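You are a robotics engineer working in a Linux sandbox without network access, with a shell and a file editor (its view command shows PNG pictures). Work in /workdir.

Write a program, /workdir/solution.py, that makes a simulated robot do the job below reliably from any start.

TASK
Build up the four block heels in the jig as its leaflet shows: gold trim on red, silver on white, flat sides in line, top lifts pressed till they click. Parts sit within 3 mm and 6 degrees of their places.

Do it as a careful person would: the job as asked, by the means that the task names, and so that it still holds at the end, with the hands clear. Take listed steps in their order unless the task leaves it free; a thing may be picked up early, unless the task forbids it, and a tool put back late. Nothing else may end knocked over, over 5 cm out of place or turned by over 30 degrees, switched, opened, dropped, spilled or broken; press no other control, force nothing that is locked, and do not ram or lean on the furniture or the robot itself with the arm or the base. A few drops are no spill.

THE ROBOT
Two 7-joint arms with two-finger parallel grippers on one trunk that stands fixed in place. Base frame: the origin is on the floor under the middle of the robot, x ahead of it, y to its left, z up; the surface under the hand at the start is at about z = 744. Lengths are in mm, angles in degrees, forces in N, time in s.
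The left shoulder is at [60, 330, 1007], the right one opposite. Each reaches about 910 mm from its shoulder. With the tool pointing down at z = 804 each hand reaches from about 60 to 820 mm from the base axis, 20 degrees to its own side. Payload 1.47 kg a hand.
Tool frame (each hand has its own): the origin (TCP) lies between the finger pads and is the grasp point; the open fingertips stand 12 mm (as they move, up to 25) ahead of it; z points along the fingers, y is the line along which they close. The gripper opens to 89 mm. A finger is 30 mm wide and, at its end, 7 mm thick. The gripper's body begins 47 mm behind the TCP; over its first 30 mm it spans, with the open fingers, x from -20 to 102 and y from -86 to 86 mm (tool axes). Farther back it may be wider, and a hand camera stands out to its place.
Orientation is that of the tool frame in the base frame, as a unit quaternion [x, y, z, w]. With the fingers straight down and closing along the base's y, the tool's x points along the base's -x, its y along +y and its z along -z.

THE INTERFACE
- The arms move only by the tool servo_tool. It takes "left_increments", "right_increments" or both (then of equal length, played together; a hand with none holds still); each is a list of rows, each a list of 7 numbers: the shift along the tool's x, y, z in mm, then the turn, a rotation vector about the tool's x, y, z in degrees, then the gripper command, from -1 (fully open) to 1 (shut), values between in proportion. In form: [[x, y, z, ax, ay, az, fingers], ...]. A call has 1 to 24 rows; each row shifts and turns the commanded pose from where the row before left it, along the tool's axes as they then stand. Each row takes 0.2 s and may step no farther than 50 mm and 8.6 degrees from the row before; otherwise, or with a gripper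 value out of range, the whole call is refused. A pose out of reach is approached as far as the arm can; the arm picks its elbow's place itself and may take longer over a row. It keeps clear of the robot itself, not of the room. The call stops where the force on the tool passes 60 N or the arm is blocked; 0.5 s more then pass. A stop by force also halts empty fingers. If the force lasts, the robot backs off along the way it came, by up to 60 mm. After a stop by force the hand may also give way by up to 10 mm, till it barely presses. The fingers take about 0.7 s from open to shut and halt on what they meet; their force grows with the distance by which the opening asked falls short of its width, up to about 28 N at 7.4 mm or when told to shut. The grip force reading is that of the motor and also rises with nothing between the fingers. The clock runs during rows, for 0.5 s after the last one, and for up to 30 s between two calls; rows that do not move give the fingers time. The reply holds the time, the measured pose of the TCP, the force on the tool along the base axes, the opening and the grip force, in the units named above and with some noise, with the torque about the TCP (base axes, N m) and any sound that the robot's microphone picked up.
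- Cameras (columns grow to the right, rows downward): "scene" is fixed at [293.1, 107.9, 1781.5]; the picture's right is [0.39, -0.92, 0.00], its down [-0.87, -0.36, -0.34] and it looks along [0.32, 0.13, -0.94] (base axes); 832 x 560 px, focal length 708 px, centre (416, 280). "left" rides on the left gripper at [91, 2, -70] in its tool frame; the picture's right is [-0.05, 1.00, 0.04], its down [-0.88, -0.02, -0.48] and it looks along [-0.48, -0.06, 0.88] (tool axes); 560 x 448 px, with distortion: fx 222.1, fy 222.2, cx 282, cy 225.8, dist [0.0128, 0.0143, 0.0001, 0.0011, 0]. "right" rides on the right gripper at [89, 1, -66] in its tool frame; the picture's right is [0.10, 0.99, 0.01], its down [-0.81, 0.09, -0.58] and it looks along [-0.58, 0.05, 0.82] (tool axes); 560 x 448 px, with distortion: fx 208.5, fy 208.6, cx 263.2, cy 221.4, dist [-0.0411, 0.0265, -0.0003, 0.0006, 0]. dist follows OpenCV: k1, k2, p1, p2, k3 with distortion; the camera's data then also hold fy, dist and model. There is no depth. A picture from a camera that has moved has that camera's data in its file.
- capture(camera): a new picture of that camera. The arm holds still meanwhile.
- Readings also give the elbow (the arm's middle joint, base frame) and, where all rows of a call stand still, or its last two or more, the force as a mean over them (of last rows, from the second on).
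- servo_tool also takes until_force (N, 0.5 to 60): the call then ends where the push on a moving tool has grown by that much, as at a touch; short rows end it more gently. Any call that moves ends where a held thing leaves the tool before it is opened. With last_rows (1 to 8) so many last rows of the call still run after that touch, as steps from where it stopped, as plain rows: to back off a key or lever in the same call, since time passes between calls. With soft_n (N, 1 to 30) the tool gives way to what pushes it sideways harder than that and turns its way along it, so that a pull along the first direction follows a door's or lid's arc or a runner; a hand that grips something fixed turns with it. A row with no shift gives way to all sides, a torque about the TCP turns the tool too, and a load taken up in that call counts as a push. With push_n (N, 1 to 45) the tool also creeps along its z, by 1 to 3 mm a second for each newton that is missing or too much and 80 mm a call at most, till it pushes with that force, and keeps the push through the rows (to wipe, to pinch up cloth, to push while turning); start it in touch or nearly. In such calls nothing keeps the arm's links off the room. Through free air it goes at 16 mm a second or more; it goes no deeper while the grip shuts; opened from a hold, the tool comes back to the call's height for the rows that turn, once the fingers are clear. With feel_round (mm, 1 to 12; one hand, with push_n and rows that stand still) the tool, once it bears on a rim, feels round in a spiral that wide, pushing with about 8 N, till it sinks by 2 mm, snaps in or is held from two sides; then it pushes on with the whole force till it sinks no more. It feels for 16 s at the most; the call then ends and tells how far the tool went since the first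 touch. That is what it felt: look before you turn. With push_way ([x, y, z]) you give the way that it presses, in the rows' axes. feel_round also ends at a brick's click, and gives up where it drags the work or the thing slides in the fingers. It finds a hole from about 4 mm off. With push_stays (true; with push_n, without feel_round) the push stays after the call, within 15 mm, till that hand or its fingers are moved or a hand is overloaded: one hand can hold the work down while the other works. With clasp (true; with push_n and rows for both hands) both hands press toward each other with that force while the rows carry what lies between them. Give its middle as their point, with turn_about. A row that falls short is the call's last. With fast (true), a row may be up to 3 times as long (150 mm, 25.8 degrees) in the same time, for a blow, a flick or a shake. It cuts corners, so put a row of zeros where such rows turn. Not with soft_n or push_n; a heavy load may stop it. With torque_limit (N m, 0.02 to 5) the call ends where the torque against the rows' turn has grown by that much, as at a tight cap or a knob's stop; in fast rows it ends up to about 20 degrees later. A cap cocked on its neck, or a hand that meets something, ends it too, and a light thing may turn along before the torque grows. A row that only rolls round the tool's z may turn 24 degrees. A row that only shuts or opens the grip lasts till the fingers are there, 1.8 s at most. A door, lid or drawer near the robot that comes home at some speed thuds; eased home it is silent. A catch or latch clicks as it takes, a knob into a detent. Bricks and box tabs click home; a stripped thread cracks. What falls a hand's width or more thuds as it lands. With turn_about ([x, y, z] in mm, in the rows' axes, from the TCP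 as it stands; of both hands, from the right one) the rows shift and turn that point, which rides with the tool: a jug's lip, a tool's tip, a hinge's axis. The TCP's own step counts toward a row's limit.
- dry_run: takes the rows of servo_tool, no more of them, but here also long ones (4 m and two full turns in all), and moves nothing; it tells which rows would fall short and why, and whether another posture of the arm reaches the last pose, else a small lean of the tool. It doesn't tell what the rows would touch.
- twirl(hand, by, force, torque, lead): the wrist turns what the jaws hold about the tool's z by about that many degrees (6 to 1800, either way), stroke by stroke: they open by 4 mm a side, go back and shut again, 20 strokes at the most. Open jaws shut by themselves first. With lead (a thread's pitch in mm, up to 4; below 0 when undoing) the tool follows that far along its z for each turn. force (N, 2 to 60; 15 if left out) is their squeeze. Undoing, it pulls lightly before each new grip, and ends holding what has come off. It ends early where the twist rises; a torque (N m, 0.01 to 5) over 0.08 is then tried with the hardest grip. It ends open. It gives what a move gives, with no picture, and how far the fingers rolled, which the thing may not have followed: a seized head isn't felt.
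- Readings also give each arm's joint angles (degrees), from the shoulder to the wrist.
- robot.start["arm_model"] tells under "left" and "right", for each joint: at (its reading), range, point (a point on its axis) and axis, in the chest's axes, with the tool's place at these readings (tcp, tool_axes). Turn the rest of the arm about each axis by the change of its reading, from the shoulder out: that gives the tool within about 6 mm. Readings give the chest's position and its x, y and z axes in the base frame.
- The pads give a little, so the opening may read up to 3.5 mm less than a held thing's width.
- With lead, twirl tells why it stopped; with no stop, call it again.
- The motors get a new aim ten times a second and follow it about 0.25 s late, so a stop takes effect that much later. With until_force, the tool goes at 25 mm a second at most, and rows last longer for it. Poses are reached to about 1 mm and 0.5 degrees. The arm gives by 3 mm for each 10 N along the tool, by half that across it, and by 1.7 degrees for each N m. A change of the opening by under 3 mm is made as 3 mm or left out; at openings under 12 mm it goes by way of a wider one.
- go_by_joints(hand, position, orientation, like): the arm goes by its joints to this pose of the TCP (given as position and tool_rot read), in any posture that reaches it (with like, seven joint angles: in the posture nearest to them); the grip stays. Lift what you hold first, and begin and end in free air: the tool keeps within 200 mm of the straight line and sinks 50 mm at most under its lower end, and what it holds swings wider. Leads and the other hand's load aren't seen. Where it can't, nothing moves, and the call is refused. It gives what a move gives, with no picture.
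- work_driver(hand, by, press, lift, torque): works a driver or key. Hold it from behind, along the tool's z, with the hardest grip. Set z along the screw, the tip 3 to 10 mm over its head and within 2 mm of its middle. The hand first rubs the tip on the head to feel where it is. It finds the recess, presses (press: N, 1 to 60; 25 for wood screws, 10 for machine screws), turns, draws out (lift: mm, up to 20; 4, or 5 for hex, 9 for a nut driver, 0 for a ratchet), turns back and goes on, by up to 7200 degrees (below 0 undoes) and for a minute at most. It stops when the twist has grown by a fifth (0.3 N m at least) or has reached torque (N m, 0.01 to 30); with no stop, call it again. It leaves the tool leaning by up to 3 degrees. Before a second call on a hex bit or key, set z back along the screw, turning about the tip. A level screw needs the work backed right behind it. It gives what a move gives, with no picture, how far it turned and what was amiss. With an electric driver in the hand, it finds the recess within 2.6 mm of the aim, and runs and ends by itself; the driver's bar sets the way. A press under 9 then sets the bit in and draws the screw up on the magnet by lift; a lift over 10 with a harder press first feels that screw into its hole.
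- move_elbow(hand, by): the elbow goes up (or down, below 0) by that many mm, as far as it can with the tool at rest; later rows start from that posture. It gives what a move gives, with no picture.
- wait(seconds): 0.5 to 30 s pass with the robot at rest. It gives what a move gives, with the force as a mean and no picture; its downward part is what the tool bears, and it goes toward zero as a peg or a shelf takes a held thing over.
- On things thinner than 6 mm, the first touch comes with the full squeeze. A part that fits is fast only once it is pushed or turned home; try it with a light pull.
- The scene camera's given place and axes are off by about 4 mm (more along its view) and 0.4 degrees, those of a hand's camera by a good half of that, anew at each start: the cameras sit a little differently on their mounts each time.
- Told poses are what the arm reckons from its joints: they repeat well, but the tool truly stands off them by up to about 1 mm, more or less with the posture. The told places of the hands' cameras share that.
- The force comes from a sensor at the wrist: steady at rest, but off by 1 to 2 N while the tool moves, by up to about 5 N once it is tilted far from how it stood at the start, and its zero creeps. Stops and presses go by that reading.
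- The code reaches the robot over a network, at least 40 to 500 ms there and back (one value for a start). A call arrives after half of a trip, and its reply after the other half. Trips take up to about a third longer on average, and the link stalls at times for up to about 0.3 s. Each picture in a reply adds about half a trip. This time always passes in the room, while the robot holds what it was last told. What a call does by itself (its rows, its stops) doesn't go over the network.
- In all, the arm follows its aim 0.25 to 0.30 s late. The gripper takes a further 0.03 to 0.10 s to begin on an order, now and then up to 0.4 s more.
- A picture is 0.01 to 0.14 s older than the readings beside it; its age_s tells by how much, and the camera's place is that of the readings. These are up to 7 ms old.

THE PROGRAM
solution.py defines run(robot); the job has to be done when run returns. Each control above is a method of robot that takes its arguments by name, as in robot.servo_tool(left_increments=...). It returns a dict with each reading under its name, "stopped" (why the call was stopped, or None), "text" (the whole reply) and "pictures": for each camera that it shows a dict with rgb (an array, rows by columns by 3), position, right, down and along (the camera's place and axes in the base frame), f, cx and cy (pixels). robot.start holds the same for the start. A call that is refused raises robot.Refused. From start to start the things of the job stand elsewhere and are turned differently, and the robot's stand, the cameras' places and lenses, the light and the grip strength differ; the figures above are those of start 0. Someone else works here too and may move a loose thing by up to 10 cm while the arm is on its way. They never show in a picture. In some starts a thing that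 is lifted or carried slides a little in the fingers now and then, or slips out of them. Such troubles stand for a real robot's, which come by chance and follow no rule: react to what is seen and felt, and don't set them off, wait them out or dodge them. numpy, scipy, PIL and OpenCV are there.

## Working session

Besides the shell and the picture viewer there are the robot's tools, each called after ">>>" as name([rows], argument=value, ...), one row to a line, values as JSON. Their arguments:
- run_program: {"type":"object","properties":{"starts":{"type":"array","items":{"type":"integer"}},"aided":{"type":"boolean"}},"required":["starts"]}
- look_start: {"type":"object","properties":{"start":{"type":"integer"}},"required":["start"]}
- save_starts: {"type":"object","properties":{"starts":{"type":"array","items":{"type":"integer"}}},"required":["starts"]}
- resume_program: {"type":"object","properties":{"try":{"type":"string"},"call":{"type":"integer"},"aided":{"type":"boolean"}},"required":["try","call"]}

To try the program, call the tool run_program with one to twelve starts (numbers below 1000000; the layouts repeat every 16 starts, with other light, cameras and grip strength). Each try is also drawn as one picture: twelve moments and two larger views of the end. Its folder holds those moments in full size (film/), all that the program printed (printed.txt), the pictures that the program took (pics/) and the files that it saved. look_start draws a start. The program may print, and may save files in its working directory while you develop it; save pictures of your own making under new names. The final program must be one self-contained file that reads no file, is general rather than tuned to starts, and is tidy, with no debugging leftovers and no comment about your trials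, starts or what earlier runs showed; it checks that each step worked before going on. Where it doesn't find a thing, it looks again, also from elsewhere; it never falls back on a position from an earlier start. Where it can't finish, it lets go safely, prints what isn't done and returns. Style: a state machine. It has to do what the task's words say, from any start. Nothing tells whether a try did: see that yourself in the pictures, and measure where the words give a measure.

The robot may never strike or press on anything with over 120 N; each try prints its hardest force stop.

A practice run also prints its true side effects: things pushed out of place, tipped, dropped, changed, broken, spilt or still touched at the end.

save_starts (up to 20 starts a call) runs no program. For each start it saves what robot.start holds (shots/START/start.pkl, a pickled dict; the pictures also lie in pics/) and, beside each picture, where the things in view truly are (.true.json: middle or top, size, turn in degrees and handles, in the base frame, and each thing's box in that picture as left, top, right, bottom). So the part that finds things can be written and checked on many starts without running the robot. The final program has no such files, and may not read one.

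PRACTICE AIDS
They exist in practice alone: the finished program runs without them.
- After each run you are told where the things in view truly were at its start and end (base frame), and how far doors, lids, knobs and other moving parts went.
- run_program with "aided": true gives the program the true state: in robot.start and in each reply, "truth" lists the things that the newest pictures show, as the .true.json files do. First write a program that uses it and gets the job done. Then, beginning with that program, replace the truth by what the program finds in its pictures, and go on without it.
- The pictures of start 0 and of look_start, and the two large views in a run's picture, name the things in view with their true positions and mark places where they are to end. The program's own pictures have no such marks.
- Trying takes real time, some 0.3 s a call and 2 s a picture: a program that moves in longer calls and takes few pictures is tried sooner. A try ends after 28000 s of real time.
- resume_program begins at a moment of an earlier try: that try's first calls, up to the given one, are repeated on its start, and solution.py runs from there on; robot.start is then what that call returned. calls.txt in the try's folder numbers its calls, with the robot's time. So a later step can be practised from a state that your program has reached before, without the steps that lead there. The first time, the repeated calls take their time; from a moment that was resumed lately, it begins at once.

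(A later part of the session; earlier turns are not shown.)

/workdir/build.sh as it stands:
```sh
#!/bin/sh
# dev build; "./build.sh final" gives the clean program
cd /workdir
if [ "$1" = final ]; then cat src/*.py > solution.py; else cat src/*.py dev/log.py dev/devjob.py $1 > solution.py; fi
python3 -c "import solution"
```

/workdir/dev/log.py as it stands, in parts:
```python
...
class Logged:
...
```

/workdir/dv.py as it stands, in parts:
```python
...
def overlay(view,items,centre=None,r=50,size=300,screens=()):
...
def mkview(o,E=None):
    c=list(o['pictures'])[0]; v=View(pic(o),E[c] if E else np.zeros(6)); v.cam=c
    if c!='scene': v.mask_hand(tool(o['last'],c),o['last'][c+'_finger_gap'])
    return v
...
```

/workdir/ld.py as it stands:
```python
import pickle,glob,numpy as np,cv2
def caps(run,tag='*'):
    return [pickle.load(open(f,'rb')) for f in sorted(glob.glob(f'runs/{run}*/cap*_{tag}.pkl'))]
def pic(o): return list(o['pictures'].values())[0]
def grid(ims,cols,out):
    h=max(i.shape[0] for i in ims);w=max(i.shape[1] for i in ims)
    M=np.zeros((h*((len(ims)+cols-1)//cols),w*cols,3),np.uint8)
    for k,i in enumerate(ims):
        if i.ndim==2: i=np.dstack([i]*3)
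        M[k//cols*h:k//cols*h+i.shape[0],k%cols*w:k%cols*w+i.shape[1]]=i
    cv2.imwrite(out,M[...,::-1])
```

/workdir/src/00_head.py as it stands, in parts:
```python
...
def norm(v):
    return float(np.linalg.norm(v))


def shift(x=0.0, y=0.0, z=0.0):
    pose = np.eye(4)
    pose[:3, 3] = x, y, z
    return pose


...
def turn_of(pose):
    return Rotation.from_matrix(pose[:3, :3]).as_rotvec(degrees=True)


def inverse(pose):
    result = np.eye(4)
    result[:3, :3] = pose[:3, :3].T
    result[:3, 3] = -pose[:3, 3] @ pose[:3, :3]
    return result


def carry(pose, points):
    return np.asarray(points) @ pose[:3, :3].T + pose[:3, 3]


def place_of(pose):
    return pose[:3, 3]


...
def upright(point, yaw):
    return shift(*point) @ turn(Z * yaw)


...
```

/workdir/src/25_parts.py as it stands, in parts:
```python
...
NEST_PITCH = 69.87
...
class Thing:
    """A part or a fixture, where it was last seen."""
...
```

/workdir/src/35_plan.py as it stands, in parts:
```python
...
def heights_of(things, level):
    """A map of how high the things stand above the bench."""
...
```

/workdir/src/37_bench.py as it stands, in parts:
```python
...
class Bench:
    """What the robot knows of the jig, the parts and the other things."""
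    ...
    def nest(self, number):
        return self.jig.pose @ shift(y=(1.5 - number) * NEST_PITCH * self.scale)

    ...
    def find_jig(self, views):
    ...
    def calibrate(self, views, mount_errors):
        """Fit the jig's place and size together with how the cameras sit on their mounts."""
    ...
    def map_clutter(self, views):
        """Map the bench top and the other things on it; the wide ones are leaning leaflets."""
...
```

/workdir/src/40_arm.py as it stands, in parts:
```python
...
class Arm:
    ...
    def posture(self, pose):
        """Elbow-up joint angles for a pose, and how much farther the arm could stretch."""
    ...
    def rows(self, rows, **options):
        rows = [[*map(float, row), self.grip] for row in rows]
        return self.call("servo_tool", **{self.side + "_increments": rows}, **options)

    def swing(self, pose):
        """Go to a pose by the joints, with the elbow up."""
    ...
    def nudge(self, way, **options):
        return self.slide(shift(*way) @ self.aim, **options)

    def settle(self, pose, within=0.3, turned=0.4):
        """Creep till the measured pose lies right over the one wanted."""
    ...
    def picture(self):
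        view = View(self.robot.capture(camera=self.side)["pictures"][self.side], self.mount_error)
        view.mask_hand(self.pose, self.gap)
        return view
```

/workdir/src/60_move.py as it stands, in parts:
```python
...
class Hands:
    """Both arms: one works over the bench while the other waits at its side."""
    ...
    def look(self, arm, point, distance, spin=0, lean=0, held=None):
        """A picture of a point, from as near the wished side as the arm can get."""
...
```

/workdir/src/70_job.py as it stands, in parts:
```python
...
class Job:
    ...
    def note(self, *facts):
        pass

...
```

```bash
cd /workdir && ls runs/012_start3 runs/012_start5; cut -c1-260 runs/012_start3/log.txt | tail -50; echo; cut -c1-260 runs/012_start5/log.txt | tail -12
```

```text
runs/012_start3:
calls.txt
cap0004_left_heel1-survey.pkl
cap0006_left_heel1-survey.pkl
cap0008_left_heel1-survey.pkl
cap0010_left_heel1-survey.pkl
cap0012_left_heel1-survey.pkl
cap0014_left_heel1-survey.pkl
cap0017_right_heel1-survey.pkl
cap0019_right_heel1-survey.pkl
cap0021_right_heel1-survey.pkl
cap0023_right_heel1-survey.pkl
cap0025_right_heel1-measure_jig.pkl
cap0027_right_heel1-measure_jig.pkl
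cap0031_right_heel1-measure_jig.pkl
cap0033_right_heel1-measure_jig.pkl
cap0036_left_heel1-measure_jig.pkl
cap0038_left_heel1-measure_jig.pkl
cap0040_left_heel1-measure_jig.pkl
cap0042_left_heel1-measure_jig.pkl
cap0045_left_heel1-approach.pkl
cap0047_left_heel1-approach.pkl
cap0050_left_heel1-grip.pkl
cap0054_left_heel1-carry_over.pkl
film
film.png
log.txt
ov0045_heel1-approach_seen_heel.jpg
ov0047_heel1-approach_seen_heel.jpg
ov0050_heel1-grip_held_heel.jpg
ov0054_heel1-carry_over_held_heel.jpg
ov0054_heel1-carry_over_seen_jig.jpg
pics
printed.txt
solution.py
start.pkl
state0042.pkl

runs/012_start5:
calls.txt
cap0003_left_heel1-survey.pkl
cap0005_left_heel1-survey.pkl
cap0007_left_heel1-survey.pkl
cap0009_left_heel1-survey.pkl
cap0011_left_heel1-survey.pkl
cap0013_left_heel1-survey.pkl
cap0016_right_heel1-survey.pkl
cap0018_right_heel1-survey.pkl
cap0020_right_heel1-survey.pkl
cap0022_right_heel1-survey.pkl
cap0024_right_heel1-measure_jig.pkl
cap0026_right_heel1-measure_jig.pkl
film
film.png
log.txt
pics
printed.txt
solution.py
start.pkl
30 62.0 go_by r   p [608.7, 7.5, 883.8] F [-0.6, 0.2, -0.1] gap 88.9 0.0 
31 capture right heel1-measure_jig
32 65.5 go_by r   p [608.9, 7.1, 883.6] F [-0.7, -0.1, -0.4] gap 88.9 0.1 
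33 capture right heel1-measure_jig
34 69.1 go_by r   p [149.2, -679.7, 1082.5] F [-0.4, -0.3, -0.1] gap 88.9 0.0 
35 72.1 go_by l   p [599.0, 154.4, 882.9] F [-0.2, 0.3, -0.3] gap 88.9 0.1 
36 capture left heel1-measure_jig
37 77.0 go_by l   p [479.3, 194.4, 920.7] F [-0.4, 0.2, -0.2] gap 88.9 0.1 
38 capture left heel1-measure_jig
39 81.0 go_by l   p [598.8, 156.0, 883.8] F [0.2, 0.2, -0.2] gap 88.9 0.1 
40 capture left heel1-measure_jig
41 84.6 go_by l   p [598.6, 155.9, 884.3] F [0.1, 0.1, -0.3] gap 88.9 0.1 
42 capture left heel1-measure_jig
# jig [603.02  80.86 756.33] 3.73 level 743.6 scale 1.07 [-0.89  3.21  0.72 -0.11 -0.09  0.14] [-2.53  0.13  4.53  0.1   0.32  0.07] ['red', 'red', 'white', 'white']
# STATE heel 1 find_parts call 42
# found 20
# STATE heel 1 choose call 42
# PLAN heel 1 left [596.67 424.38 743.39] lean 0 0 yaw -90 final
# STATE heel 1 approach call 42
43 109.0 go_by l   p [596.7, 424.5, 855.8] F [0.2, -0.1, 0.1] gap 88.9 0.1 
44 110.6 servo l [0. 0. 0.]  p [596.7, 424.6, 855.8] F [0.0, 0.1, 0.1] gap 54.7 0.0 
45 capture left heel1-approach
# seen heel share 0.84 moved [ 0.03 -0.69 -0.  ] turned [-0.  -0.   0.1] true-est [0.2 0.3 0.1] yaw 0.3 tilt 0/0.0
46 113.2 servo l [-0.67 -0.19 32.  ] {'until_force': 6} p [596.8, 423.8, 823.4] F [0.3, 0.3, 0.0] gap 54.7 0.0 
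47 capture left heel1-approach
# seen heel share 0.78 moved [-0.07 -0.16 -0.  ] turned [-0. -0. -0.] true-est [0.2 0.4 0.1] yaw 0.3 tilt 0/0.0
48 115.6 servo l [-0.   -0.01 28.  ] {'until_force': 6} p [597.0, 423.7, 795.5] F [0.0, 0.5, 0.3] gap 54.7 0.1 
# STATE heel 1 grip call 48
49 117.0 servo l [0. 0. 0.]  p [597.0, 423.7, 795.5] F [0.1, 0.6, 0.2] gap 39.9 28.3 
50 capture left heel1-grip
# held heel share 0.82 moved [-0.68 -0.17 -0.  ] turned [ 0.2 -1.2  0.6] true-est [-0.2  0.5  0.1] yaw 0.9 tilt 0/1.2
51 120.7 servo l [  0.01   0.03 -60.  ]  p [596.7, 423.7, 854.0] F [-0.1, 0.1, -0.7] gap 39.9 27.8 
# STATE heel 1 carry_over call 51
52 125.1 go_by l   p [595.3, 192.9, 865.8] F [-0.2, 0.3, -0.6] gap 39.9 28.6 
53 126.1 servo l [-0.44 -0.11 19.99]  p [596.1, 192.5, 847.0] F [0.3, 0.2, -0.3] gap 39.9 27.7 
54 capture left heel1-carry_over
# held heel share 0.74 moved [0.4  0.95 0.02] turned [-0.   0.6 -0.9] true-est [ 0.   0.  -1.4] yaw 0.4 tilt 1/0.4
# seen jig share 0.98 moved [ 0.13 -0.04 -0.  ] turned [ 0.  -0.   0.1] 
# STATE heel 1 insert call 54
55 128.4 servo l [-0.31 -1.04 26.43]  p [596.3, 192.7, 819.7] F [-0.1, 0.2, -0.5] gap 39.9 28.4 
56 129.6 servo l [-0.17 -0.31 -0.22]  p [596.4, 192.7, 819.8] F [-0.2, 0.1, -0.3] gap 39.9 27.4 
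57 130.8 servo l [-0.17 -0.24 -0.15]  p [597.5, 193.8, 820.6] F [0.1, 0.6, -0.5] gap 39.9 27.9 
58 132.0 servo l [0.54 0.57 0.42]  p [596.4, 192.5, 819.4] F [0.1, 0.2, -0.6] gap 39.9 27.4 
59 133.2 servo l [-0.31 -0.25 -0.44]  p [596.7, 192.6, 820.4] F [-0.2, 0.5, -0.3] gap 39.9 28.3 
60 134.5 servo l [-0.26 -0.04  0.27]  p [596.4, 193.7, 820.2] F [-0.1, 0.4, -0.7] gap 39.9 28.0 
61 135.7 servo l [ 0.52 -0.2   0.14]  p [596.6, 192.5, 819.9] F [-0.3, 0.3, -0.4] gap 39.9 27.8 
# miss [-0.13 -0.47 -0.11]
62 137.6 servo l [-0.18 -0.06 14.56] {'until_force': 4} p [596.4, 192.7, 812.8] F [-0.3, 0.3, -0.5] gap 39.9 28.0 stopped in row 6 (left hand): touch
# left 4.342377315044246
# TROUBLE heel 1 insert it did not go in

17 26.1 go_by r   p [685.3, -321.3, 1033.2] F [-0.1, 0.1, 0.3] gap 88.8 0.1 
18 capture right heel1-survey
19 28.4 go_by r   p [689.1, -100.9, 1033.7] F [0.0, 0.0, 0.0] gap 88.8 0.1 
20 capture right heel1-survey
21 31.4 go_by r   p [403.9, -110.7, 1034.2] F [-0.1, 0.0, -0.1] gap 88.8 0.1 
22 capture right heel1-survey
# STATE heel 1 measure_jig call 22
23 44.7 go_by r   p [622.5, -51.2, 875.8] F [0.1, 0.0, 0.4] gap 88.8 0.1 
24 capture right heel1-measure_jig
25 48.6 go_by r   p [509.0, -107.6, 912.8] F [0.0, 0.3, -0.2] gap 88.8 0.1 
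26 capture right heel1-measure_jig
# TROUBLE heel 1 measure_jig the right arm finds no way: it found no way there; nothing moved
```

```bash
cd /workdir && cut -c1-220 runs/008_start0/log.txt | head -30; cat runs/008_start0/printed.txt | head -20; cat > t.py <<'E'
from dv import *
o=caps('012_start3','heel1-carry_over')[0]
v=mkview(o)
o2=caps('012_start3','heel1-grip')[0]; v2=mkview(o2)
print(inverse(v.tool)@v.told, inverse(v2.tool)@v2.told, pic(o).keys(), pic(o).get('age_s'), o.keys())
ims=[pic(c)['rgb'] for c in caps('012_start3','heel1-measure_jig')[5:7]]+[pic(o)['rgb']]
grid(ims,3,'v/a.png')
E
python3 t.py
```

```text
1 3.6 go_by r   p [150.0, -679.9, 1079.9] F [0.1, 0.1, -0.2] gap 88.8 0.1 
2 7.1 go_by l   p [450.6, 299.7, 1080.1] F [-0.1, 0.0, 0.0] gap 88.8 0.1 
# pick heel (array([  7.56,  -1.68,  -0.  , 152.74,  -0.  ,  28.94,  -4.48]), 369.63534311307626)
3 8.7 servo l [0. 0. 0.]  p [450.6, 299.8, 1080.3] F [-0.1, 0.0, 0.0] gap 54.0 0.0 
4 10.2 go_by l   p [410.6, 283.3, 880.4] F [0.1, -0.2, 0.1] gap 54.0 0.0 
5 11.4 servo l [ 0.   0.  62.5]  p [410.0, 283.7, 817.3] F [0.2, 0.0, 0.1] gap 54.0 0.1 
6 capture left heel0
7 13.1 servo l [ 0.  0. 25.]  p [410.5, 283.6, 792.2] F [0.1, -0.2, 0.0] gap 54.0 0.2 
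8 capture left heel1
9 14.7 servo l [0. 0. 0.]  p [410.3, 283.6, 792.2] F [0.1, -0.1, 0.1] gap 37.7 27.7 
10 capture left heel2
11 16.1 servo l [  0.    0.  -87.5]  p [410.6, 283.8, 880.9] F [0.0, -0.1, -0.5] gap 37.7 27.8 
12 capture left heel3
# place heel [597.06 300.45 804.2 ] (array([  3.15,  25.22,  -0.  , 112.01,  -0.  ,  42.77,   5.44]), 185.0108239169627)
13 18.3 go_by l   p [597.9, 300.5, 889.6] F [-0.1, 0.0, -0.4] gap 37.7 28.0 
14 19.5 servo l [ 0.   0.  71.8]  p [596.6, 300.4, 817.9] F [-0.2, 0.0, -0.5] gap 37.2 27.6 
15 20.6 servo l [ 0.33 -0.02 -0.21]  p [597.0, 300.5, 818.2] F [-0.3, 0.1, -0.4] gap 37.2 27.9 
16 capture left heel4
17 22.6 servo l [ 0.  0. 17.] {'until_force': 4} p [597.2, 300.6, 806.9] F [-0.3, 0.0, 0.0] gap 37.2 27.9 stopped in row 6 (left hand): touch
18 capture left heel5
# [([482.0, 646.0, 766.0], -3.0, 0, [744.0, 788.0]), ([717.0, 430.0, 766.0], 80.0, 0, [749.0, 784.0]), ([598.0, 300.0, 778.0], -88.0, 1, [756.0, 800.0]), ([720.0, 399.0, 766.0], 63.0, 0, [749.0, 784.0]), ([747.0, -124.0,
19 24.0 servo l [0. 0. 0.]  p [597.2, 300.6, 806.9] F [0.1, 0.0, 0.0] gap 48.0 0.0 
20 capture left heel6
21 25.4 servo l [  0.    0.  -83.1]  p [596.9, 300.6, 889.2] F [0.1, -0.2, -0.5] gap 48.0 0.0 
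22 capture left heel7
# [([482.0, 646.0, 766.0], -3.0, 0, [744.0, 788.0]), ([717.0, 430.0, 766.0], 80.0, 0, [749.0, 784.0]), ([597.0, 300.0, 778.0], -88.0, 0, [756.0, 800.0]), ([720.0, 399.0, 766.0], 63.0, 0, [749.0, 784.0]), ([747.0, -124.0,
# pick keeper (array([ 7.98, 41.23, -0.  , 90.77, -0.  , 48.  , 99.66]), 109.72271839086648)
23 26.9 servo l [0. 0. 0.]  p [597.2, 300.6, 889.5] F [0.0, 0.0, -0.1] gap 29.3 0.1 
24 29.6 go_by l   p [669.3, 244.9, 880.1] F [0.0, 0.0, -0.3] gap 29.3 0.2 
25 30.8 servo l [ 0.   0.  80.5]  p [669.1, 245.2, 800.3] F [0.1, -0.1, -0.2] gap 29.3 0.1 
[[ -0.07  -0.86  -0.5   89.72]
 [  1.    -0.07  -0.02  -0.89]
 [ -0.01  -0.5    0.87 -65.75]
 [  0.     0.     0.     1.  ]] [[ -0.07  -0.86  -0.5   89.77]
 [  1.    -0.07  -0.03  -1.26]
 [ -0.01  -0.5    0.87 -66.39]
 [  0.     0.     0.     1.  ]] dict_keys(['position', 'right', 'down', 'along', 'f', 'cx', 'cy', 'fy', 'dist', 'model', 'age_s', 'rgb']) 0.097 dict_keys(['stopped', 'text', 'taken', 'truth', 'pictures', 'last'])
```

View /workdir/v/a.png

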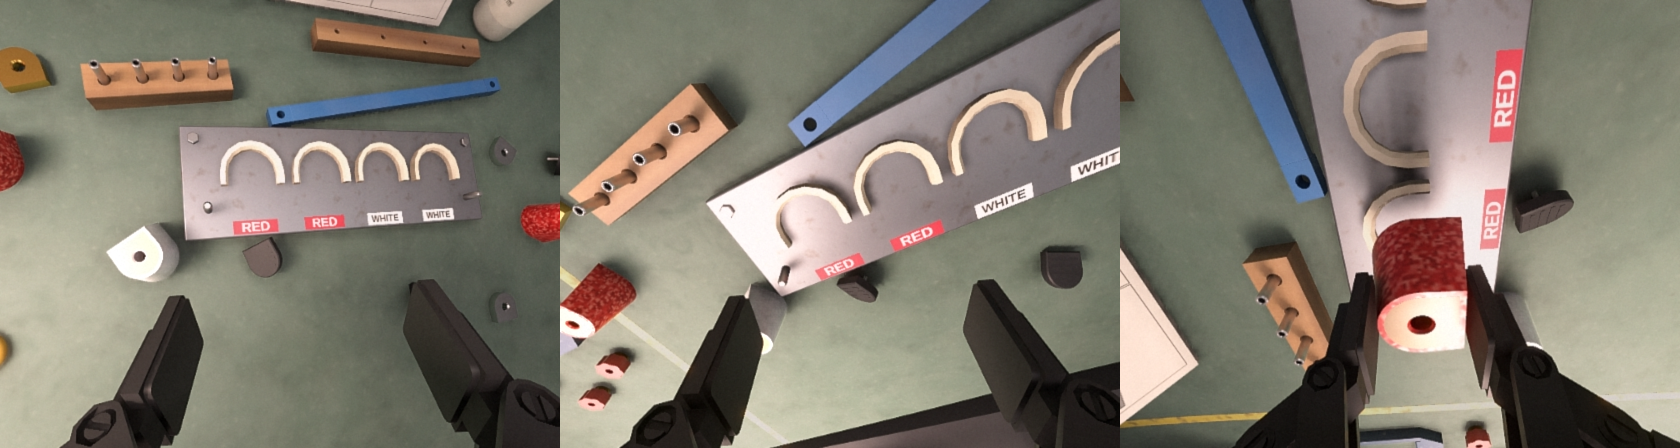

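```bash
cd /workdir && cat > dev/exp4.py <<'E'

def run(robot):
    robot=Logged(robot); b=Bench(); h=Hands(robot,b); arm=h.arms[0]
    def tr(): return [(t['centre'],t['yaw'],t['tilt']) for t in robot.truth if 'block heel' in t['name'] and norm(np.array(t['centre'])-place_of(arm.pose))<60]
    for k in range(13):
        arm.nudge(-Z*1.0,pause=2); arm.picture(); robot.note(tr(),arm.readings['left_wrist_torque'])
E
./build.sh dev/exp4.py
```

```text
(no output)
```

>>> resume_program(try="012_start3", call=61, aided=true)

```text
start 3: the program ran to its end; ended at 161 s after 29 calls; force stops 0; side effects: none; picture: runs/013_start3/film.png
truly, at the start (base frame, mm): keeper bar middle [702.0, 8.0, 750.0], turned -76.0 degrees; red block heel middle [550.0, -211.0, 767.0], turned -24.0 degrees; steel heel tube middle [677.0, 330.0, 767.0], turned 57.0 degrees; gold trim plate middle [689.0, 405.0, 748.0], turned -68.0 degrees; red block heel middle [597.0, 424.0, 767.0], turned 107.0 degrees; steel heel tube middle [683.0, 297.0, 767.0], turned -44.0 degrees; gold trim plate middle [436.0, 420.0, 748.0], turned -145.0 degrees; white block heel middle [513.0, 288.0, 767.0], turned 127.0 degrees; steel heel tube middle [689.0, 265.0, 767.0], turned 118.0 degrees; silver trim plate middle [438.0, -131.0, 748.0], turned -82.0 degrees; white block heel middle [591.0, -328.0, 767.0], turned -13.0 degrees; steel heel tube middle [695.0, 232.0, 767.0], turned 3.0 degrees; silver trim plate middle [645.0, -159.0, 748.0], turned 54.0 degrees; top lift middle [452.0, -4.0, 752.0], turned 67.0 degrees; top lift middle [680.0, -311.0, 752.0], turned 136.0 degrees; top lift middle [509.0, 178.0, 752.0], turned 117.0 degrees
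truly, at the end (base frame, mm): keeper bar middle [702.0, 8.0, 750.0], turned -76.0 degrees; red block heel middle [550.0, -211.0, 767.0], turned -24.0 degrees; steel heel tube middle [677.0, 330.0, 767.0], turned 57.0 degrees; gold trim plate middle [689.0, 405.0, 748.0], turned -68.0 degrees; red block heel middle [589.0, 192.0, 779.0], turned -88.0 degrees; gold trim plate middle [436.0, 420.0, 748.0], turned -145.0 degrees; white block heel middle [513.0, 288.0, 767.0], turned 127.0 degrees; silver trim plate middle [438.0, -131.0, 748.0], turned -82.0 degrees; white block heel middle [591.0, -328.0, 767.0], turned -13.0 degrees; steel heel tube middle [695.0, 232.0, 767.0], turned 3.0 degrees; silver trim plate middle [645.0, -159.0, 748.0], turned 54.0 degrees; top lift middle [452.0, -4.0, 752.0], turned 67.0 degrees; top lift middle [680.0, -311.0, 752.0], turned 136.0 degrees; top lift middle [509.0, 178.0, 752.0], turned 117.0 degrees; top lift middle [641.0, -256.0, 752.0], turned -28.0 degrees; tube rack middle [686.0, 281.0, 754.0], turned -80.0 degrees
```

```bash
cd /workdir && grep -v capture runs/013_start3/log.txt | cut -c1-200
```

```text
4 138.3 servo l [-0.01 -0.    1.  ]  p [596.6, 192.4, 818.8] F [-0.1, 0.3, 0.0] gap 88.9 0.0 
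# [([589.0, 192.0, 779.0], -88.0, 0)] [-0.04, -0.02, 0.0]
6 140.2 servo l [-0.01 -0.    1.  ]  p [596.7, 192.4, 817.9] F [-0.1, 0.2, 0.0] gap 88.9 0.0 
# [([589.0, 192.0, 779.0], -88.0, 0)] [-0.03, -0.02, 0.0]
8 142.0 servo l [-0.01 -0.    1.  ]  p [596.7, 192.6, 816.8] F [-0.1, 0.0, 0.0] gap 88.9 0.1 
# [([589.0, 192.0, 779.0], -88.0, 0)] [0.0, -0.02, 0.0]
10 143.8 servo l [-0.01 -0.    1.  ]  p [596.9, 192.7, 815.9] F [-0.2, 0.2, 0.3] gap 88.9 0.1 
# [([589.0, 192.0, 779.0], -88.0, 0)] [-0.03, -0.03, 0.01]
12 145.6 servo l [-0.01 -0.    1.  ]  p [596.5, 192.4, 815.0] F [-0.3, 0.0, 0.0] gap 88.9 0.0 
# [([589.0, 192.0, 779.0], -88.0, 0)] [0.0, -0.05, 0.01]
14 147.4 servo l [-0.01 -0.    1.  ]  p [596.5, 192.6, 814.2] F [-0.3, 0.1, 0.2] gap 88.9 0.0 
# [([589.0, 192.0, 779.0], -88.0, 0)] [-0.02, -0.04, 0.01]
16 149.2 servo l [-0.01 -0.    1.  ]  p [596.8, 192.5, 813.1] F [-0.3, -0.1, 0.2] gap 88.9 0.1 
# [([589.0, 192.0, 779.0], -88.0, 0)] [0.02, -0.04, 0.01]
18 151.0 servo l [-0.01 -0.    1.  ]  p [596.6, 192.7, 812.0] F [0.0, 0.0, 0.0] gap 88.9 0.1 
# [([589.0, 192.0, 779.0], -88.0, 0)] [0.01, -0.01, 0.01]
20 152.9 servo l [-0.01 -0.    1.  ]  p [596.8, 192.4, 811.1] F [-0.2, -0.1, 0.0] gap 88.9 0.0 
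# [([589.0, 192.0, 779.0], -88.0, 0)] [0.02, -0.03, 0.01]
22 154.7 servo l [-0.01 -0.    1.  ]  p [596.6, 192.7, 810.2] F [-0.3, 0.0, 0.0] gap 88.9 0.0 
# [([589.0, 192.0, 779.0], -88.0, 0)] [0.01, -0.04, 0.01]
24 156.5 servo l [-0.01 -0.    1.  ]  p [596.7, 192.5, 808.8] F [-0.3, 0.1, 0.0] gap 88.9 0.0 
# [([589.0, 192.0, 779.0], -88.0, 0)] [-0.01, -0.05, 0.01]
26 158.3 servo l [-0.01 -0.    1.  ]  p [596.8, 192.6, 807.9] F [-0.3, 0.2, 0.2] gap 88.9 0.1 
# [([589.0, 192.0, 779.0], -88.0, 0)] [-0.03, -0.05, 0.01]
28 160.1 servo l [-0.01 -0.    1.  ]  p [596.8, 192.8, 807.1] F [-0.2, -0.1, -0.1] gap 88.9 0.2 
# [([589.0, 192.0, 779.0], -88.0, 0)] [0.02, -0.03, 0.01]
```

```bash
cd /workdir && sed -i 's/arm=h.arms\[0\]/arm=h.arms[0]; arm.grip=1.0/' dev/exp4.py && ./build.sh dev/exp4.py
```

```text
(no output)
```

>>> resume_program(try="012_start3", call=61, aided=true)

```text
start 3: the program ran to its end; ended at 161 s after 29 calls; force stops 0; side effects: hf heel1 is still touched; picture: runs/014_start3/film.png
truly, at the start (base frame, mm): keeper bar middle [702.0, 8.0, 750.0], turned -76.0 degrees; red block heel middle [550.0, -211.0, 767.0], turned -24.0 degrees; steel heel tube middle [677.0, 330.0, 767.0], turned 57.0 degrees; gold trim plate middle [689.0, 405.0, 748.0], turned -68.0 degrees; red block heel middle [597.0, 424.0, 767.0], turned 107.0 degrees; steel heel tube middle [683.0, 297.0, 767.0], turned -44.0 degrees; gold trim plate middle [436.0, 420.0, 748.0], turned -145.0 degrees; white block heel middle [513.0, 288.0, 767.0], turned 127.0 degrees; steel heel tube middle [689.0, 265.0, 767.0], turned 118.0 degrees; silver trim plate middle [438.0, -131.0, 748.0], turned -82.0 degrees; white block heel middle [591.0, -328.0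, 767.0], turned -13.0 degrees; steel heel tube middle [695.0, 232.0, 767.0], turned 3.0 degrees; silver trim plate middle [645.0, -159.0, 748.0], turned 54.0 degrees; top lift middle [452.0, -4.0, 752.0], turned 67.0 degrees; top lift middle [680.0, -311.0, 752.0], turned 136.0 degrees; top lift middle [509.0, 178.0, 752.0], turned 117.0 degrees
truly, at the end (base frame, mm): keeper bar middle [702.0, 8.0, 750.0], turned -76.0 degrees; red block heel middle [550.0, -211.0, 767.0], turned -24.0 degrees; gold trim plate middle [689.0, 405.0, 748.0], turned -68.0 degrees; red block heel middle [596.0, 192.0, 785.0], turned -86.0 degrees; steel heel tube middle [683.0, 297.0, 767.0], turned -44.0 degrees; gold trim plate middle [436.0, 420.0, 748.0], turned -145.0 degrees; white block heel middle [513.0, 288.0, 767.0], turned 127.0 degrees; steel heel tube middle [689.0, 265.0, 767.0], turned 118.0 degrees; silver trim plate middle [438.0, -131.0, 748.0], turned -82.0 degrees; white block heel middle [591.0, -328.0, 767.0], turned -13.0 degrees; steel heel tube middle [695.0, 232.0, 767.0], turned 3.0 degrees; silver trim plate middle [645.0, -159.0, 748.0], turned 54.0 degrees; top lift middle [452.0, -4.0, 752.0], turned 67.0 degrees; top lift middle [680.0, -311.0, 752.0], turned 136.0 degrees; top lift middle [509.0, 178.0, 752.0], turned 117.0 degrees; top lift middle [641.0, -256.0, 752.0], turned -28.0 degrees
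```

```bash
cd /workdir && grep -v capture runs/014_start3/log.txt | cut -c1-200
```

```text
4 138.3 servo l [-0.01 -0.    1.  ]  p [596.5, 192.5, 818.6] F [-0.3, 0.0, -0.2] gap 39.9 27.8 
# [([596.0, 192.0, 790.0], -86.0, 1)] [0.01, -0.05, 0.0]
6 140.2 servo l [-0.01 -0.    1.  ]  p [596.3, 192.6, 817.8] F [-0.1, 0.2, -0.5] gap 39.9 27.7 
# [([596.0, 192.0, 789.0], -86.0, 1)] [-0.03, -0.02, 0.0]
8 142.0 servo l [-0.01 -0.    1.  ]  p [596.5, 192.6, 816.4] F [-0.1, 0.3, -0.6] gap 39.9 27.8 
# [([596.0, 192.0, 788.0], -86.0, 1)] [-0.05, -0.02, 0.01]
10 143.8 servo l [-0.01 -0.    1.  ]  p [596.4, 192.7, 815.4] F [0.0, 0.1, -0.3] gap 39.9 28.1 
# [([596.0, 192.0, 787.0], -86.0, 1)] [0.0, -0.01, 0.01]
12 145.6 servo l [-0.01 -0.    1.  ]  p [596.5, 192.7, 814.3] F [-0.2, 0.0, -0.5] gap 39.9 27.8 
# [([596.0, 192.0, 786.0], -86.0, 1)] [0.01, -0.03, 0.01]
14 147.4 servo l [-0.01 -0.    1.  ]  p [596.5, 192.7, 814.4] F [-0.3, 0.1, -0.4] gap 39.9 27.9 
# [([596.0, 192.0, 786.0], -86.0, 1)] [-0.01, -0.05, 0.01]
16 149.2 servo l [-0.01 -0.    1.  ]  p [596.3, 192.6, 813.3] F [-0.7, 0.4, 1.2] gap 39.9 27.8 
# [([596.0, 192.0, 785.0], -86.0, 1)] [0.03, -0.02, 0.01]
18 151.0 servo l [-0.01 -0.    1.  ]  p [596.5, 192.7, 813.5] F [-2.8, 0.9, 4.2] gap 39.9 28.1 
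# [([596.0, 192.0, 785.0], -86.0, 1)] [0.03, 0.02, 0.03]
20 152.9 servo l [-0.01 -0.    1.  ]  p [596.4, 192.7, 813.4] F [-3.0, 0.9, 4.8] gap 39.9 28.2 
# [([596.0, 192.0, 785.0], -86.0, 1)] [0.04, -0.01, 0.03]
22 154.7 servo l [-0.01 -0.    1.  ]  p [596.4, 192.7, 813.3] F [-4.0, 1.0, 6.7] gap 39.9 28.0 
# [([596.0, 192.0, 785.0], -86.0, 1)] [0.06, -0.03, 0.03]
24 156.5 servo l [-0.01 -0.    1.  ]  p [596.4, 192.7, 813.3] F [-4.9, 1.5, 8.0] gap 39.9 27.8 
# [([596.0, 192.0, 785.0], -86.0, 1)] [0.04, -0.02, 0.04]
26 158.3 servo l [-0.01 -0.    1.  ]  p [596.3, 192.7, 813.3] F [-6.0, 1.6, 9.8] gap 39.9 27.9 
# [([596.0, 192.0, 785.0], -86.0, 1)] [0.06, -0.01, 0.05]
28 160.1 servo l [-0.01 -0.    1.  ]  p [596.3, 192.7, 813.3] F [-6.9, 1.6, 11.3] gap 39.9 27.8 
# [([596.0, 192.0, 785.0], -86.0, 1)] [0.11, 0.03, 0.06]
```

```bash
cd /workdir && cat > t.py <<'E'
from dv import *
names={}
for c in caps('012_start3'):
    for t in c['truth']: names.setdefault(t['name'],t)
for n,t in names.items():
    if not any(k in n for k in('trim','lift','tube','keeper')): print(t)
st=pickle.load(open('runs/012_start3/state0042.pkl','rb'))
E=dict(zip(('left','right'),st['E'])); j=st['jig']; print(j)
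jig=Thing('jig',j[4],upright(j[:3],j[3]))
cs=caps('013_start3'); v=mkview(cs[-1],E); v2=mkview(caps('014_start3')[-1],E); v3=mkview(caps('012_start3','heel1-measure_jig')[5],E)
n2=carry(jig.pose,[0,.5*NEST_PITCH*j[4],4]);n1=carry(jig.pose,[0,1.5*NEST_PITCH*j[4],4])
grid([overlay(v,[],n2,110,520),overlay(v,[jig.body],n2,110,520),overlay(v3,[],n1,50,520),overlay(v,[],n1,110,520),overlay(v2,[],n1,110,520),overlay(v2,[jig.body],n1,110,520)],3,'v/a.png')
E
python3 t.py
```

```text
{'name': 'red block heel', 'centre': [550.0, -211.0, 767.0], 'size': [48.0, 49.0, 47.0], 'yaw': -24.0, 'tilt': 0, 'foot_top_z': [744.0, 790.0]}
{'name': 'white block heel', 'centre': [513.0, 288.0, 767.0], 'size': [48.0, 49.0, 47.0], 'yaw': 127.0, 'tilt': 0, 'foot_top_z': [744.0, 790.0]}
[np.float64(603.0193157524111), np.float64(80.86193912826394), np.float64(756.3289673257583), 3.7330437111830466, np.float64(1.0696289796120004)]
```

View /workdir/v/a.png

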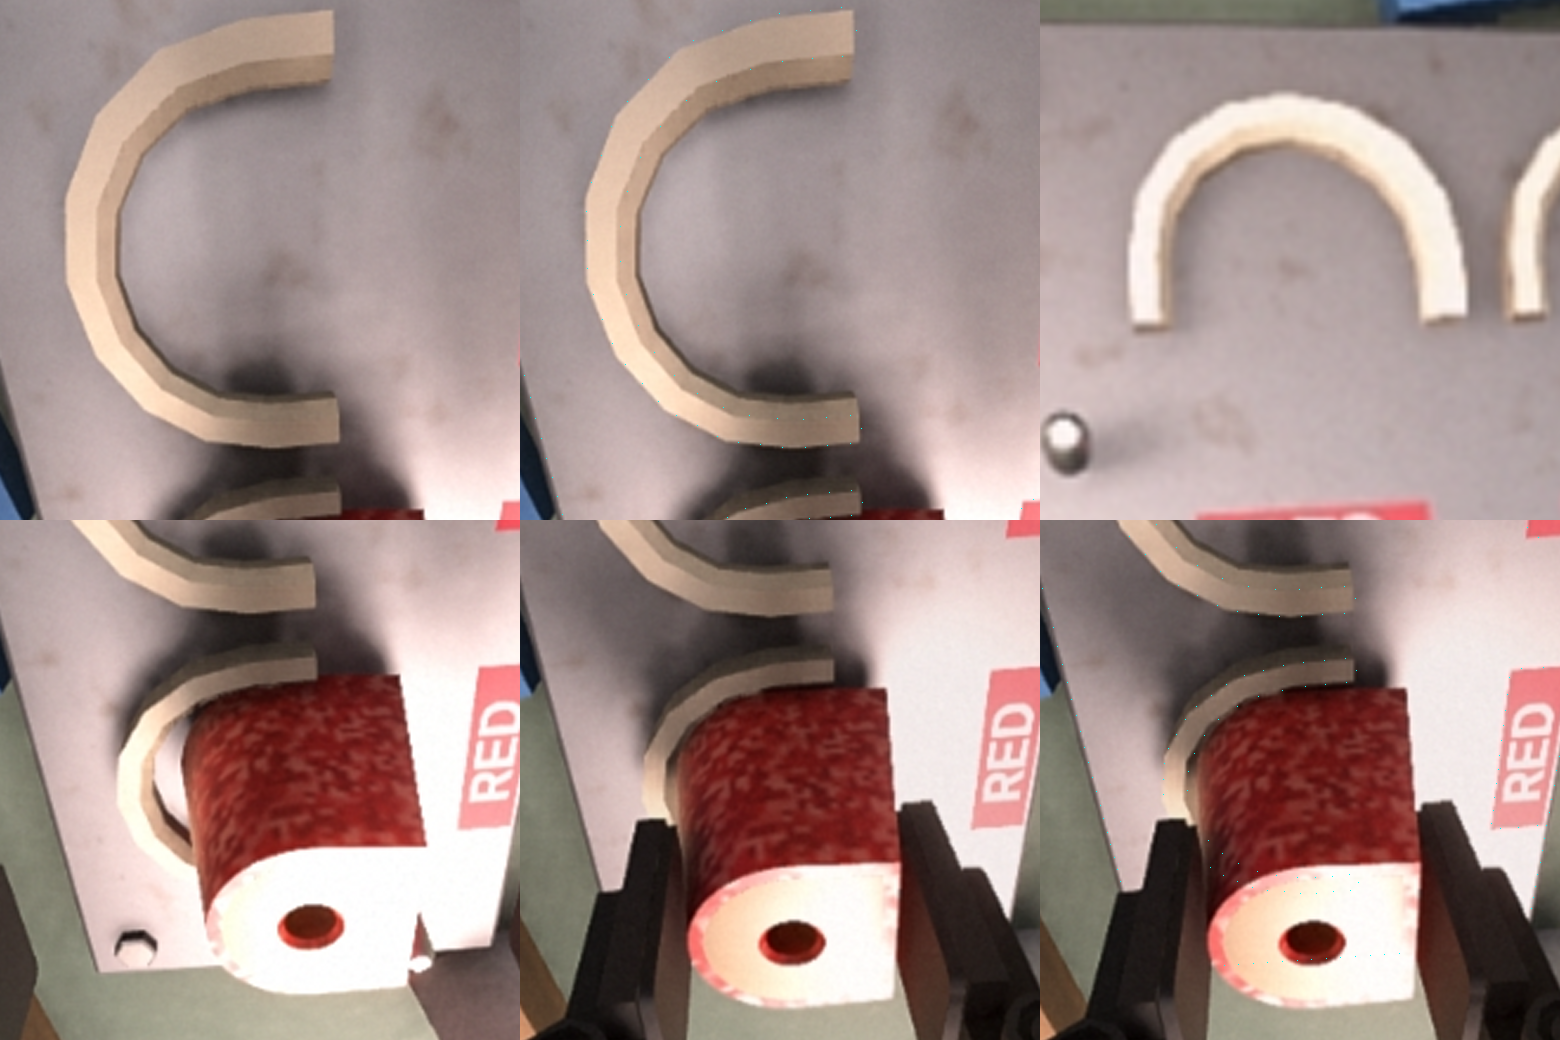

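```bash
cd /workdir
cat > dev/exp4.py <<'E'

def run(robot):
    robot=Logged(robot); b=Bench(); h=Hands(robot,b); arm=h.arms[0]; arm.grip=1.0
    def tr(): 
        arm.picture(); robot.note([(t['centre'],t['yaw'],t['tilt']) for t in robot.truth if 'block heel' in t['name'] and norm(np.array(t['centre'])-place_of(arm.pose))<60],arm.readings['left_wrist_torque'],turn_of(inverse(home)@arm.pose))
    home=arm.pose
    def back(d=(0,0)):
        arm.rows([[0,0,-5,0,0,0]]*4); arm.swing(shift(*d)@home); tr()
    for d in ((0,0),(-1.5,1.5)):
        back(d)
        arm.nudge(-Z*14,stride=2,until_force=4); tr()
        r=arm.rows([[0]*6]*2,push_n=8,feel_round=3); tr()
        back(d)
        arm.nudge(-Z*14,stride=1,soft_n=1); tr()
        back(d)
        arm.rows([[0]*6]*12,soft_n=1,push_n=5); tr()
E
./build.sh dev/exp4.py
```

```text
(no output)
```

>>> resume_program(try="012_start3", call=61, aided=true)

```text
start 3: the program ran to its end; ended at 198 s after 37 calls; force stops 0; side effects: hf heel1 is still touched; picture: runs/015_start3/film.png
truly, at the start (base frame, mm): keeper bar middle [702.0, 8.0, 750.0], turned -76.0 degrees; red block heel middle [550.0, -211.0, 767.0], turned -24.0 degrees; steel heel tube middle [677.0, 330.0, 767.0], turned 57.0 degrees; gold trim plate middle [689.0, 405.0, 748.0], turned -68.0 degrees; red block heel middle [597.0, 424.0, 767.0], turned 107.0 degrees; steel heel tube middle [683.0, 297.0, 767.0], turned -44.0 degrees; gold trim plate middle [436.0, 420.0, 748.0], turned -145.0 degrees; white block heel middle [513.0, 288.0, 767.0], turned 127.0 degrees; steel heel tube middle [689.0, 265.0, 767.0], turned 118.0 degrees; silver trim plate middle [438.0, -131.0, 748.0], turned -82.0 degrees; white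 block heel middle [591.0, -328.0, 767.0], turned -13.0 degrees; steel heel tube middle [695.0, 232.0, 767.0], turned 3.0 degrees; silver trim plate middle [645.0, -159.0, 748.0], turned 54.0 degrees; top lift middle [452.0, -4.0, 752.0], turned 67.0 degrees; top lift middle [680.0, -311.0, 752.0], turned 136.0 degrees; top lift middle [509.0, 178.0, 752.0], turned 117.0 degrees
truly, at the end (base frame, mm): keeper bar middle [702.0, 8.0, 750.0], turned -76.0 degrees; red block heel middle [550.0, -211.0, 767.0], turned -24.0 degrees; gold trim plate middle [689.0, 405.0, 748.0], turned -68.0 degrees; red block heel middle [595.0, 194.0, 779.0], turned -86.0 degrees; steel heel tube middle [683.0, 297.0, 767.0], turned -44.0 degrees; gold trim plate middle [436.0, 420.0, 748.0], turned -145.0 degrees; white block heel middle [513.0, 288.0, 767.0], turned 127.0 degrees; steel heel tube middle [689.0, 265.0, 767.0], turned 118.0 degrees; silver trim plate middle [438.0, -131.0, 748.0], turned -82.0 degrees; white block heel middle [591.0, -328.0, 767.0], turned -13.0 degrees; steel heel tube middle [695.0, 232.0, 767.0], turned 3.0 degrees; silver trim plate middle [645.0, -159.0, 748.0], turned 54.0 degrees; top lift middle [452.0, -4.0, 752.0], turned 67.0 degrees; top lift middle [680.0, -311.0, 752.0], turned 136.0 degrees; top lift middle [509.0, 178.0, 752.0], turned 117.0 degrees; top lift middle [641.0, -256.0, 752.0], turned -28.0 degrees
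```

```bash
cd /workdir && grep -v capture $(ls -d runs/* | tail -1)/log.txt | cut -c1-330
```

```text
4 138.5 servo l [  0.   0. -20.]  p [597.0, 193.2, 839.8] F [0.0, 0.2, -0.5] gap 39.9 28.4 
5 139.6 go_by l   p [596.8, 191.9, 819.0] F [0.0, -0.1, -0.7] gap 39.9 27.5 
# [([596.0, 192.0, 791.0], -86.0, 1)] [0.02, 0.0, 0.0] [0. 0. 0.]
7 141.8 servo l [-0.18 -0.06 14.  ] {'until_force': 4} p [596.2, 192.5, 812.8] F [-0.3, 0.1, -0.3] gap 39.9 28.2 stopped in row 5 (left hand): touch
# [([596.0, 192.0, 784.0], -86.0, 1)] [-0.01, -0.05, 0.01] [-0.16 -0.   -0.  ]
9 145.8 servo l [0. 0. 0.] {'push_n': 8, 'feel_round': 3} p [593.9, 192.0, 808.0] F [-0.4, 0.1, 0.7] gap 39.9 28.1 the left tool went since the first touch: [-2.7, -0.7, -5.6] | stopped in row 2 (left hand): it sank and bears again, or is held from two sides; the commanded pose is now the measured one
# [([593.0, 192.0, 779.0], -85.0, 0)] [0.0, -0.01, 0.0] [ 0.01 -0.32 -0.65]
11 147.8 servo l [  0.   0. -20.]  p [594.0, 192.1, 827.9] F [-0.3, -0.1, -0.6] gap 39.9 28.1 
12 149.0 go_by l   p [596.4, 192.6, 819.7] F [0.0, 0.0, -0.4] gap 39.9 28.1 
# [([596.0, 193.0, 791.0], -86.0, 0)] [0.0, 0.0, 0.01] [ 0.09 -0.24 -0.16]
14 153.0 servo l [-0.18 -0.06 14.  ] {'soft_n': 1} p [596.3, 192.8, 808.0] F [-2.1, 0.5, 4.0] gap 39.9 27.7 
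# [([596.0, 192.0, 779.0], -86.0, 0)] [0.01, 0.05, 0.0] [ 0.09 -0.24 -0.16]
16 155.0 servo l [  0.   0. -20.]  p [596.3, 192.3, 826.1] F [-0.1, 0.1, -0.4] gap 39.9 27.8 
17 156.0 go_by l   p [596.8, 192.5, 820.1] F [-0.3, -0.1, -0.2] gap 39.9 27.5 
# [([596.0, 192.0, 791.0], -86.0, 0)] [0.02, -0.06, 0.01] [ 0.09 -0.24 -0.16]
19 159.6 servo l [0. 0. 0.] {'soft_n': 1, 'push_n': 5} p [596.2, 193.0, 808.0] F [0.0, 0.6, 3.9] gap 39.9 27.4 
# [([595.0, 193.0, 779.0], -86.0, 0)] [-0.04, 0.05, 0.01] [ 0.09 -0.24 -0.16]
21 161.6 servo l [  0.   0. -20.]  p [594.5, 193.2, 824.8] F [-0.5, 0.2, -0.4] gap 39.9 27.6 
22 162.7 go_by l   p [594.9, 194.1, 820.1] F [-0.4, 0.3, -0.4] gap 39.9 28.1 
# [([594.0, 194.0, 791.0], -86.0, 0)] [-0.03, -0.06, 0.01] [ 0.09 -0.24 -0.16]
24 165.6 servo l [-0.18 -0.06 14.  ] {'until_force': 4} p [595.5, 193.6, 808.0] F [0.0, 0.1, 0.3] gap 39.9 27.9 stopped in row 7 (left hand): touch
# [([595.0, 194.0, 779.0], -86.0, 0)] [-0.02, -0.03, 0.01] [ 0.09 -0.24 -0.16]
26 183.6 servo l [0. 0. 0.] {'push_n': 8, 'feel_round': 3} p [594.7, 194.0, 808.1] F [-2.2, -6.1, 8.3] gap 39.9 27.8 the left tool went since the first touch: [-1.0, 0.4, 0.2]
# [([594.0, 194.0, 779.0], -83.0, 0)] [-0.12, 0.17, 0.08] [ 0.25  0.42 -3.57]
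28 185.6 servo l [  0.   0. -20.]  p [594.2, 200.4, 821.6] F [0.0, 0.2, -0.6] gap 39.9 28.4 
29 186.6 go_by l   p [594.7, 193.4, 820.0] F [-0.1, 0.1, -0.6] gap 39.9 28.0 
# [([594.0, 193.0, 791.0], -86.0, 1)] [-0.01, -0.01, 0.01] [ 0.08 -0.08 -0.08]
31 190.7 servo l [-0.18 -0.06 14.  ] {'soft_n': 1} p [595.7, 193.4, 808.1] F [-1.3, 0.3, 3.6] gap 39.9 27.8 
# [([595.0, 193.0, 779.0], -86.0, 0)] [0.07, 0.1, 0.05] [ 0.09 -0.24 -0.25]
33 192.7 servo l [  0.   0. -20.]  p [595.0, 193.9, 825.7] F [-0.2, -0.2, -0.5] gap 39.9 28.0 
34 193.7 go_by l   p [595.1, 193.9, 820.3] F [-0.1, 0.0, -0.5] gap 39.9 27.8 
# [([594.0, 194.0, 791.0], -86.0, 1)] [0.01, -0.02, 0.01] [ 0.08 -0.08 -0.16]
36 197.3 servo l [0. 0. 0.] {'soft_n': 1, 'push_n': 5} p [595.6, 193.7, 808.2] F [-0.8, 0.1, 4.9] gap 39.9 28.5 
# [([595.0, 194.0, 779.0], -86.0, 0)] [0.14, -0.07, 0.02] [ 0.01 -0.32 -0.16]
```

```bash
cd /workdir
tail -4 runs/012_start5/calls.txt | cut -c1-400; cat > t.py <<'E'
from dv import *
class R: start=pickle.load(open('runs/012_start5/start.pkl','rb'))
b=Bench(); h=Hands(R,b); E={a.side:a.mount_error for a in h.arms}
vs=[mkview(o,E) for o in caps('012_start5','heel1-survey')]
b.find_jig(vs); b.calibrate(vs,list(E.values())); b.map_clutter(vs)
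arm=h.arms[1]; arm.readings.update(caps('012_start5')[-1]['last']); print(arm.joints, arm.model['range'])
def swing(p): print(place_of(p),arm.posture(p))
arm.swing=swing; arm.picture=lambda:None; h.arms[0].swing=swing
p=place_of(b.nest(2.5)); h.look(arm,p,125,0,0)
im=np.maximum(b.clutter,heights_of(b.things,b.level)*4)[::-2,::-2]; grid([im],1,'v/a.png')
E
python3 t.py
```

```text
23 44.7 s go_by_joints
24 44.9 s capture
25 48.6 s go_by_joints
26 48.7 s capture
[ 92.7  51.8 -96.1 130.9 -83.7 -56.3  75.7] [[-175.0, 175.0], [-116.0, 118.0], [-175.0, 175.0], [-3.0, 181.0], [-175.0, 175.0], [-95.0, 178.0], [-175.0, 175.0]]
[622.37 -51.71 876.04] (array([26.32, 35.5 ,  0.  , 82.48,  0.  , 62.02,  0.  ]), 85.03867977121843)
```

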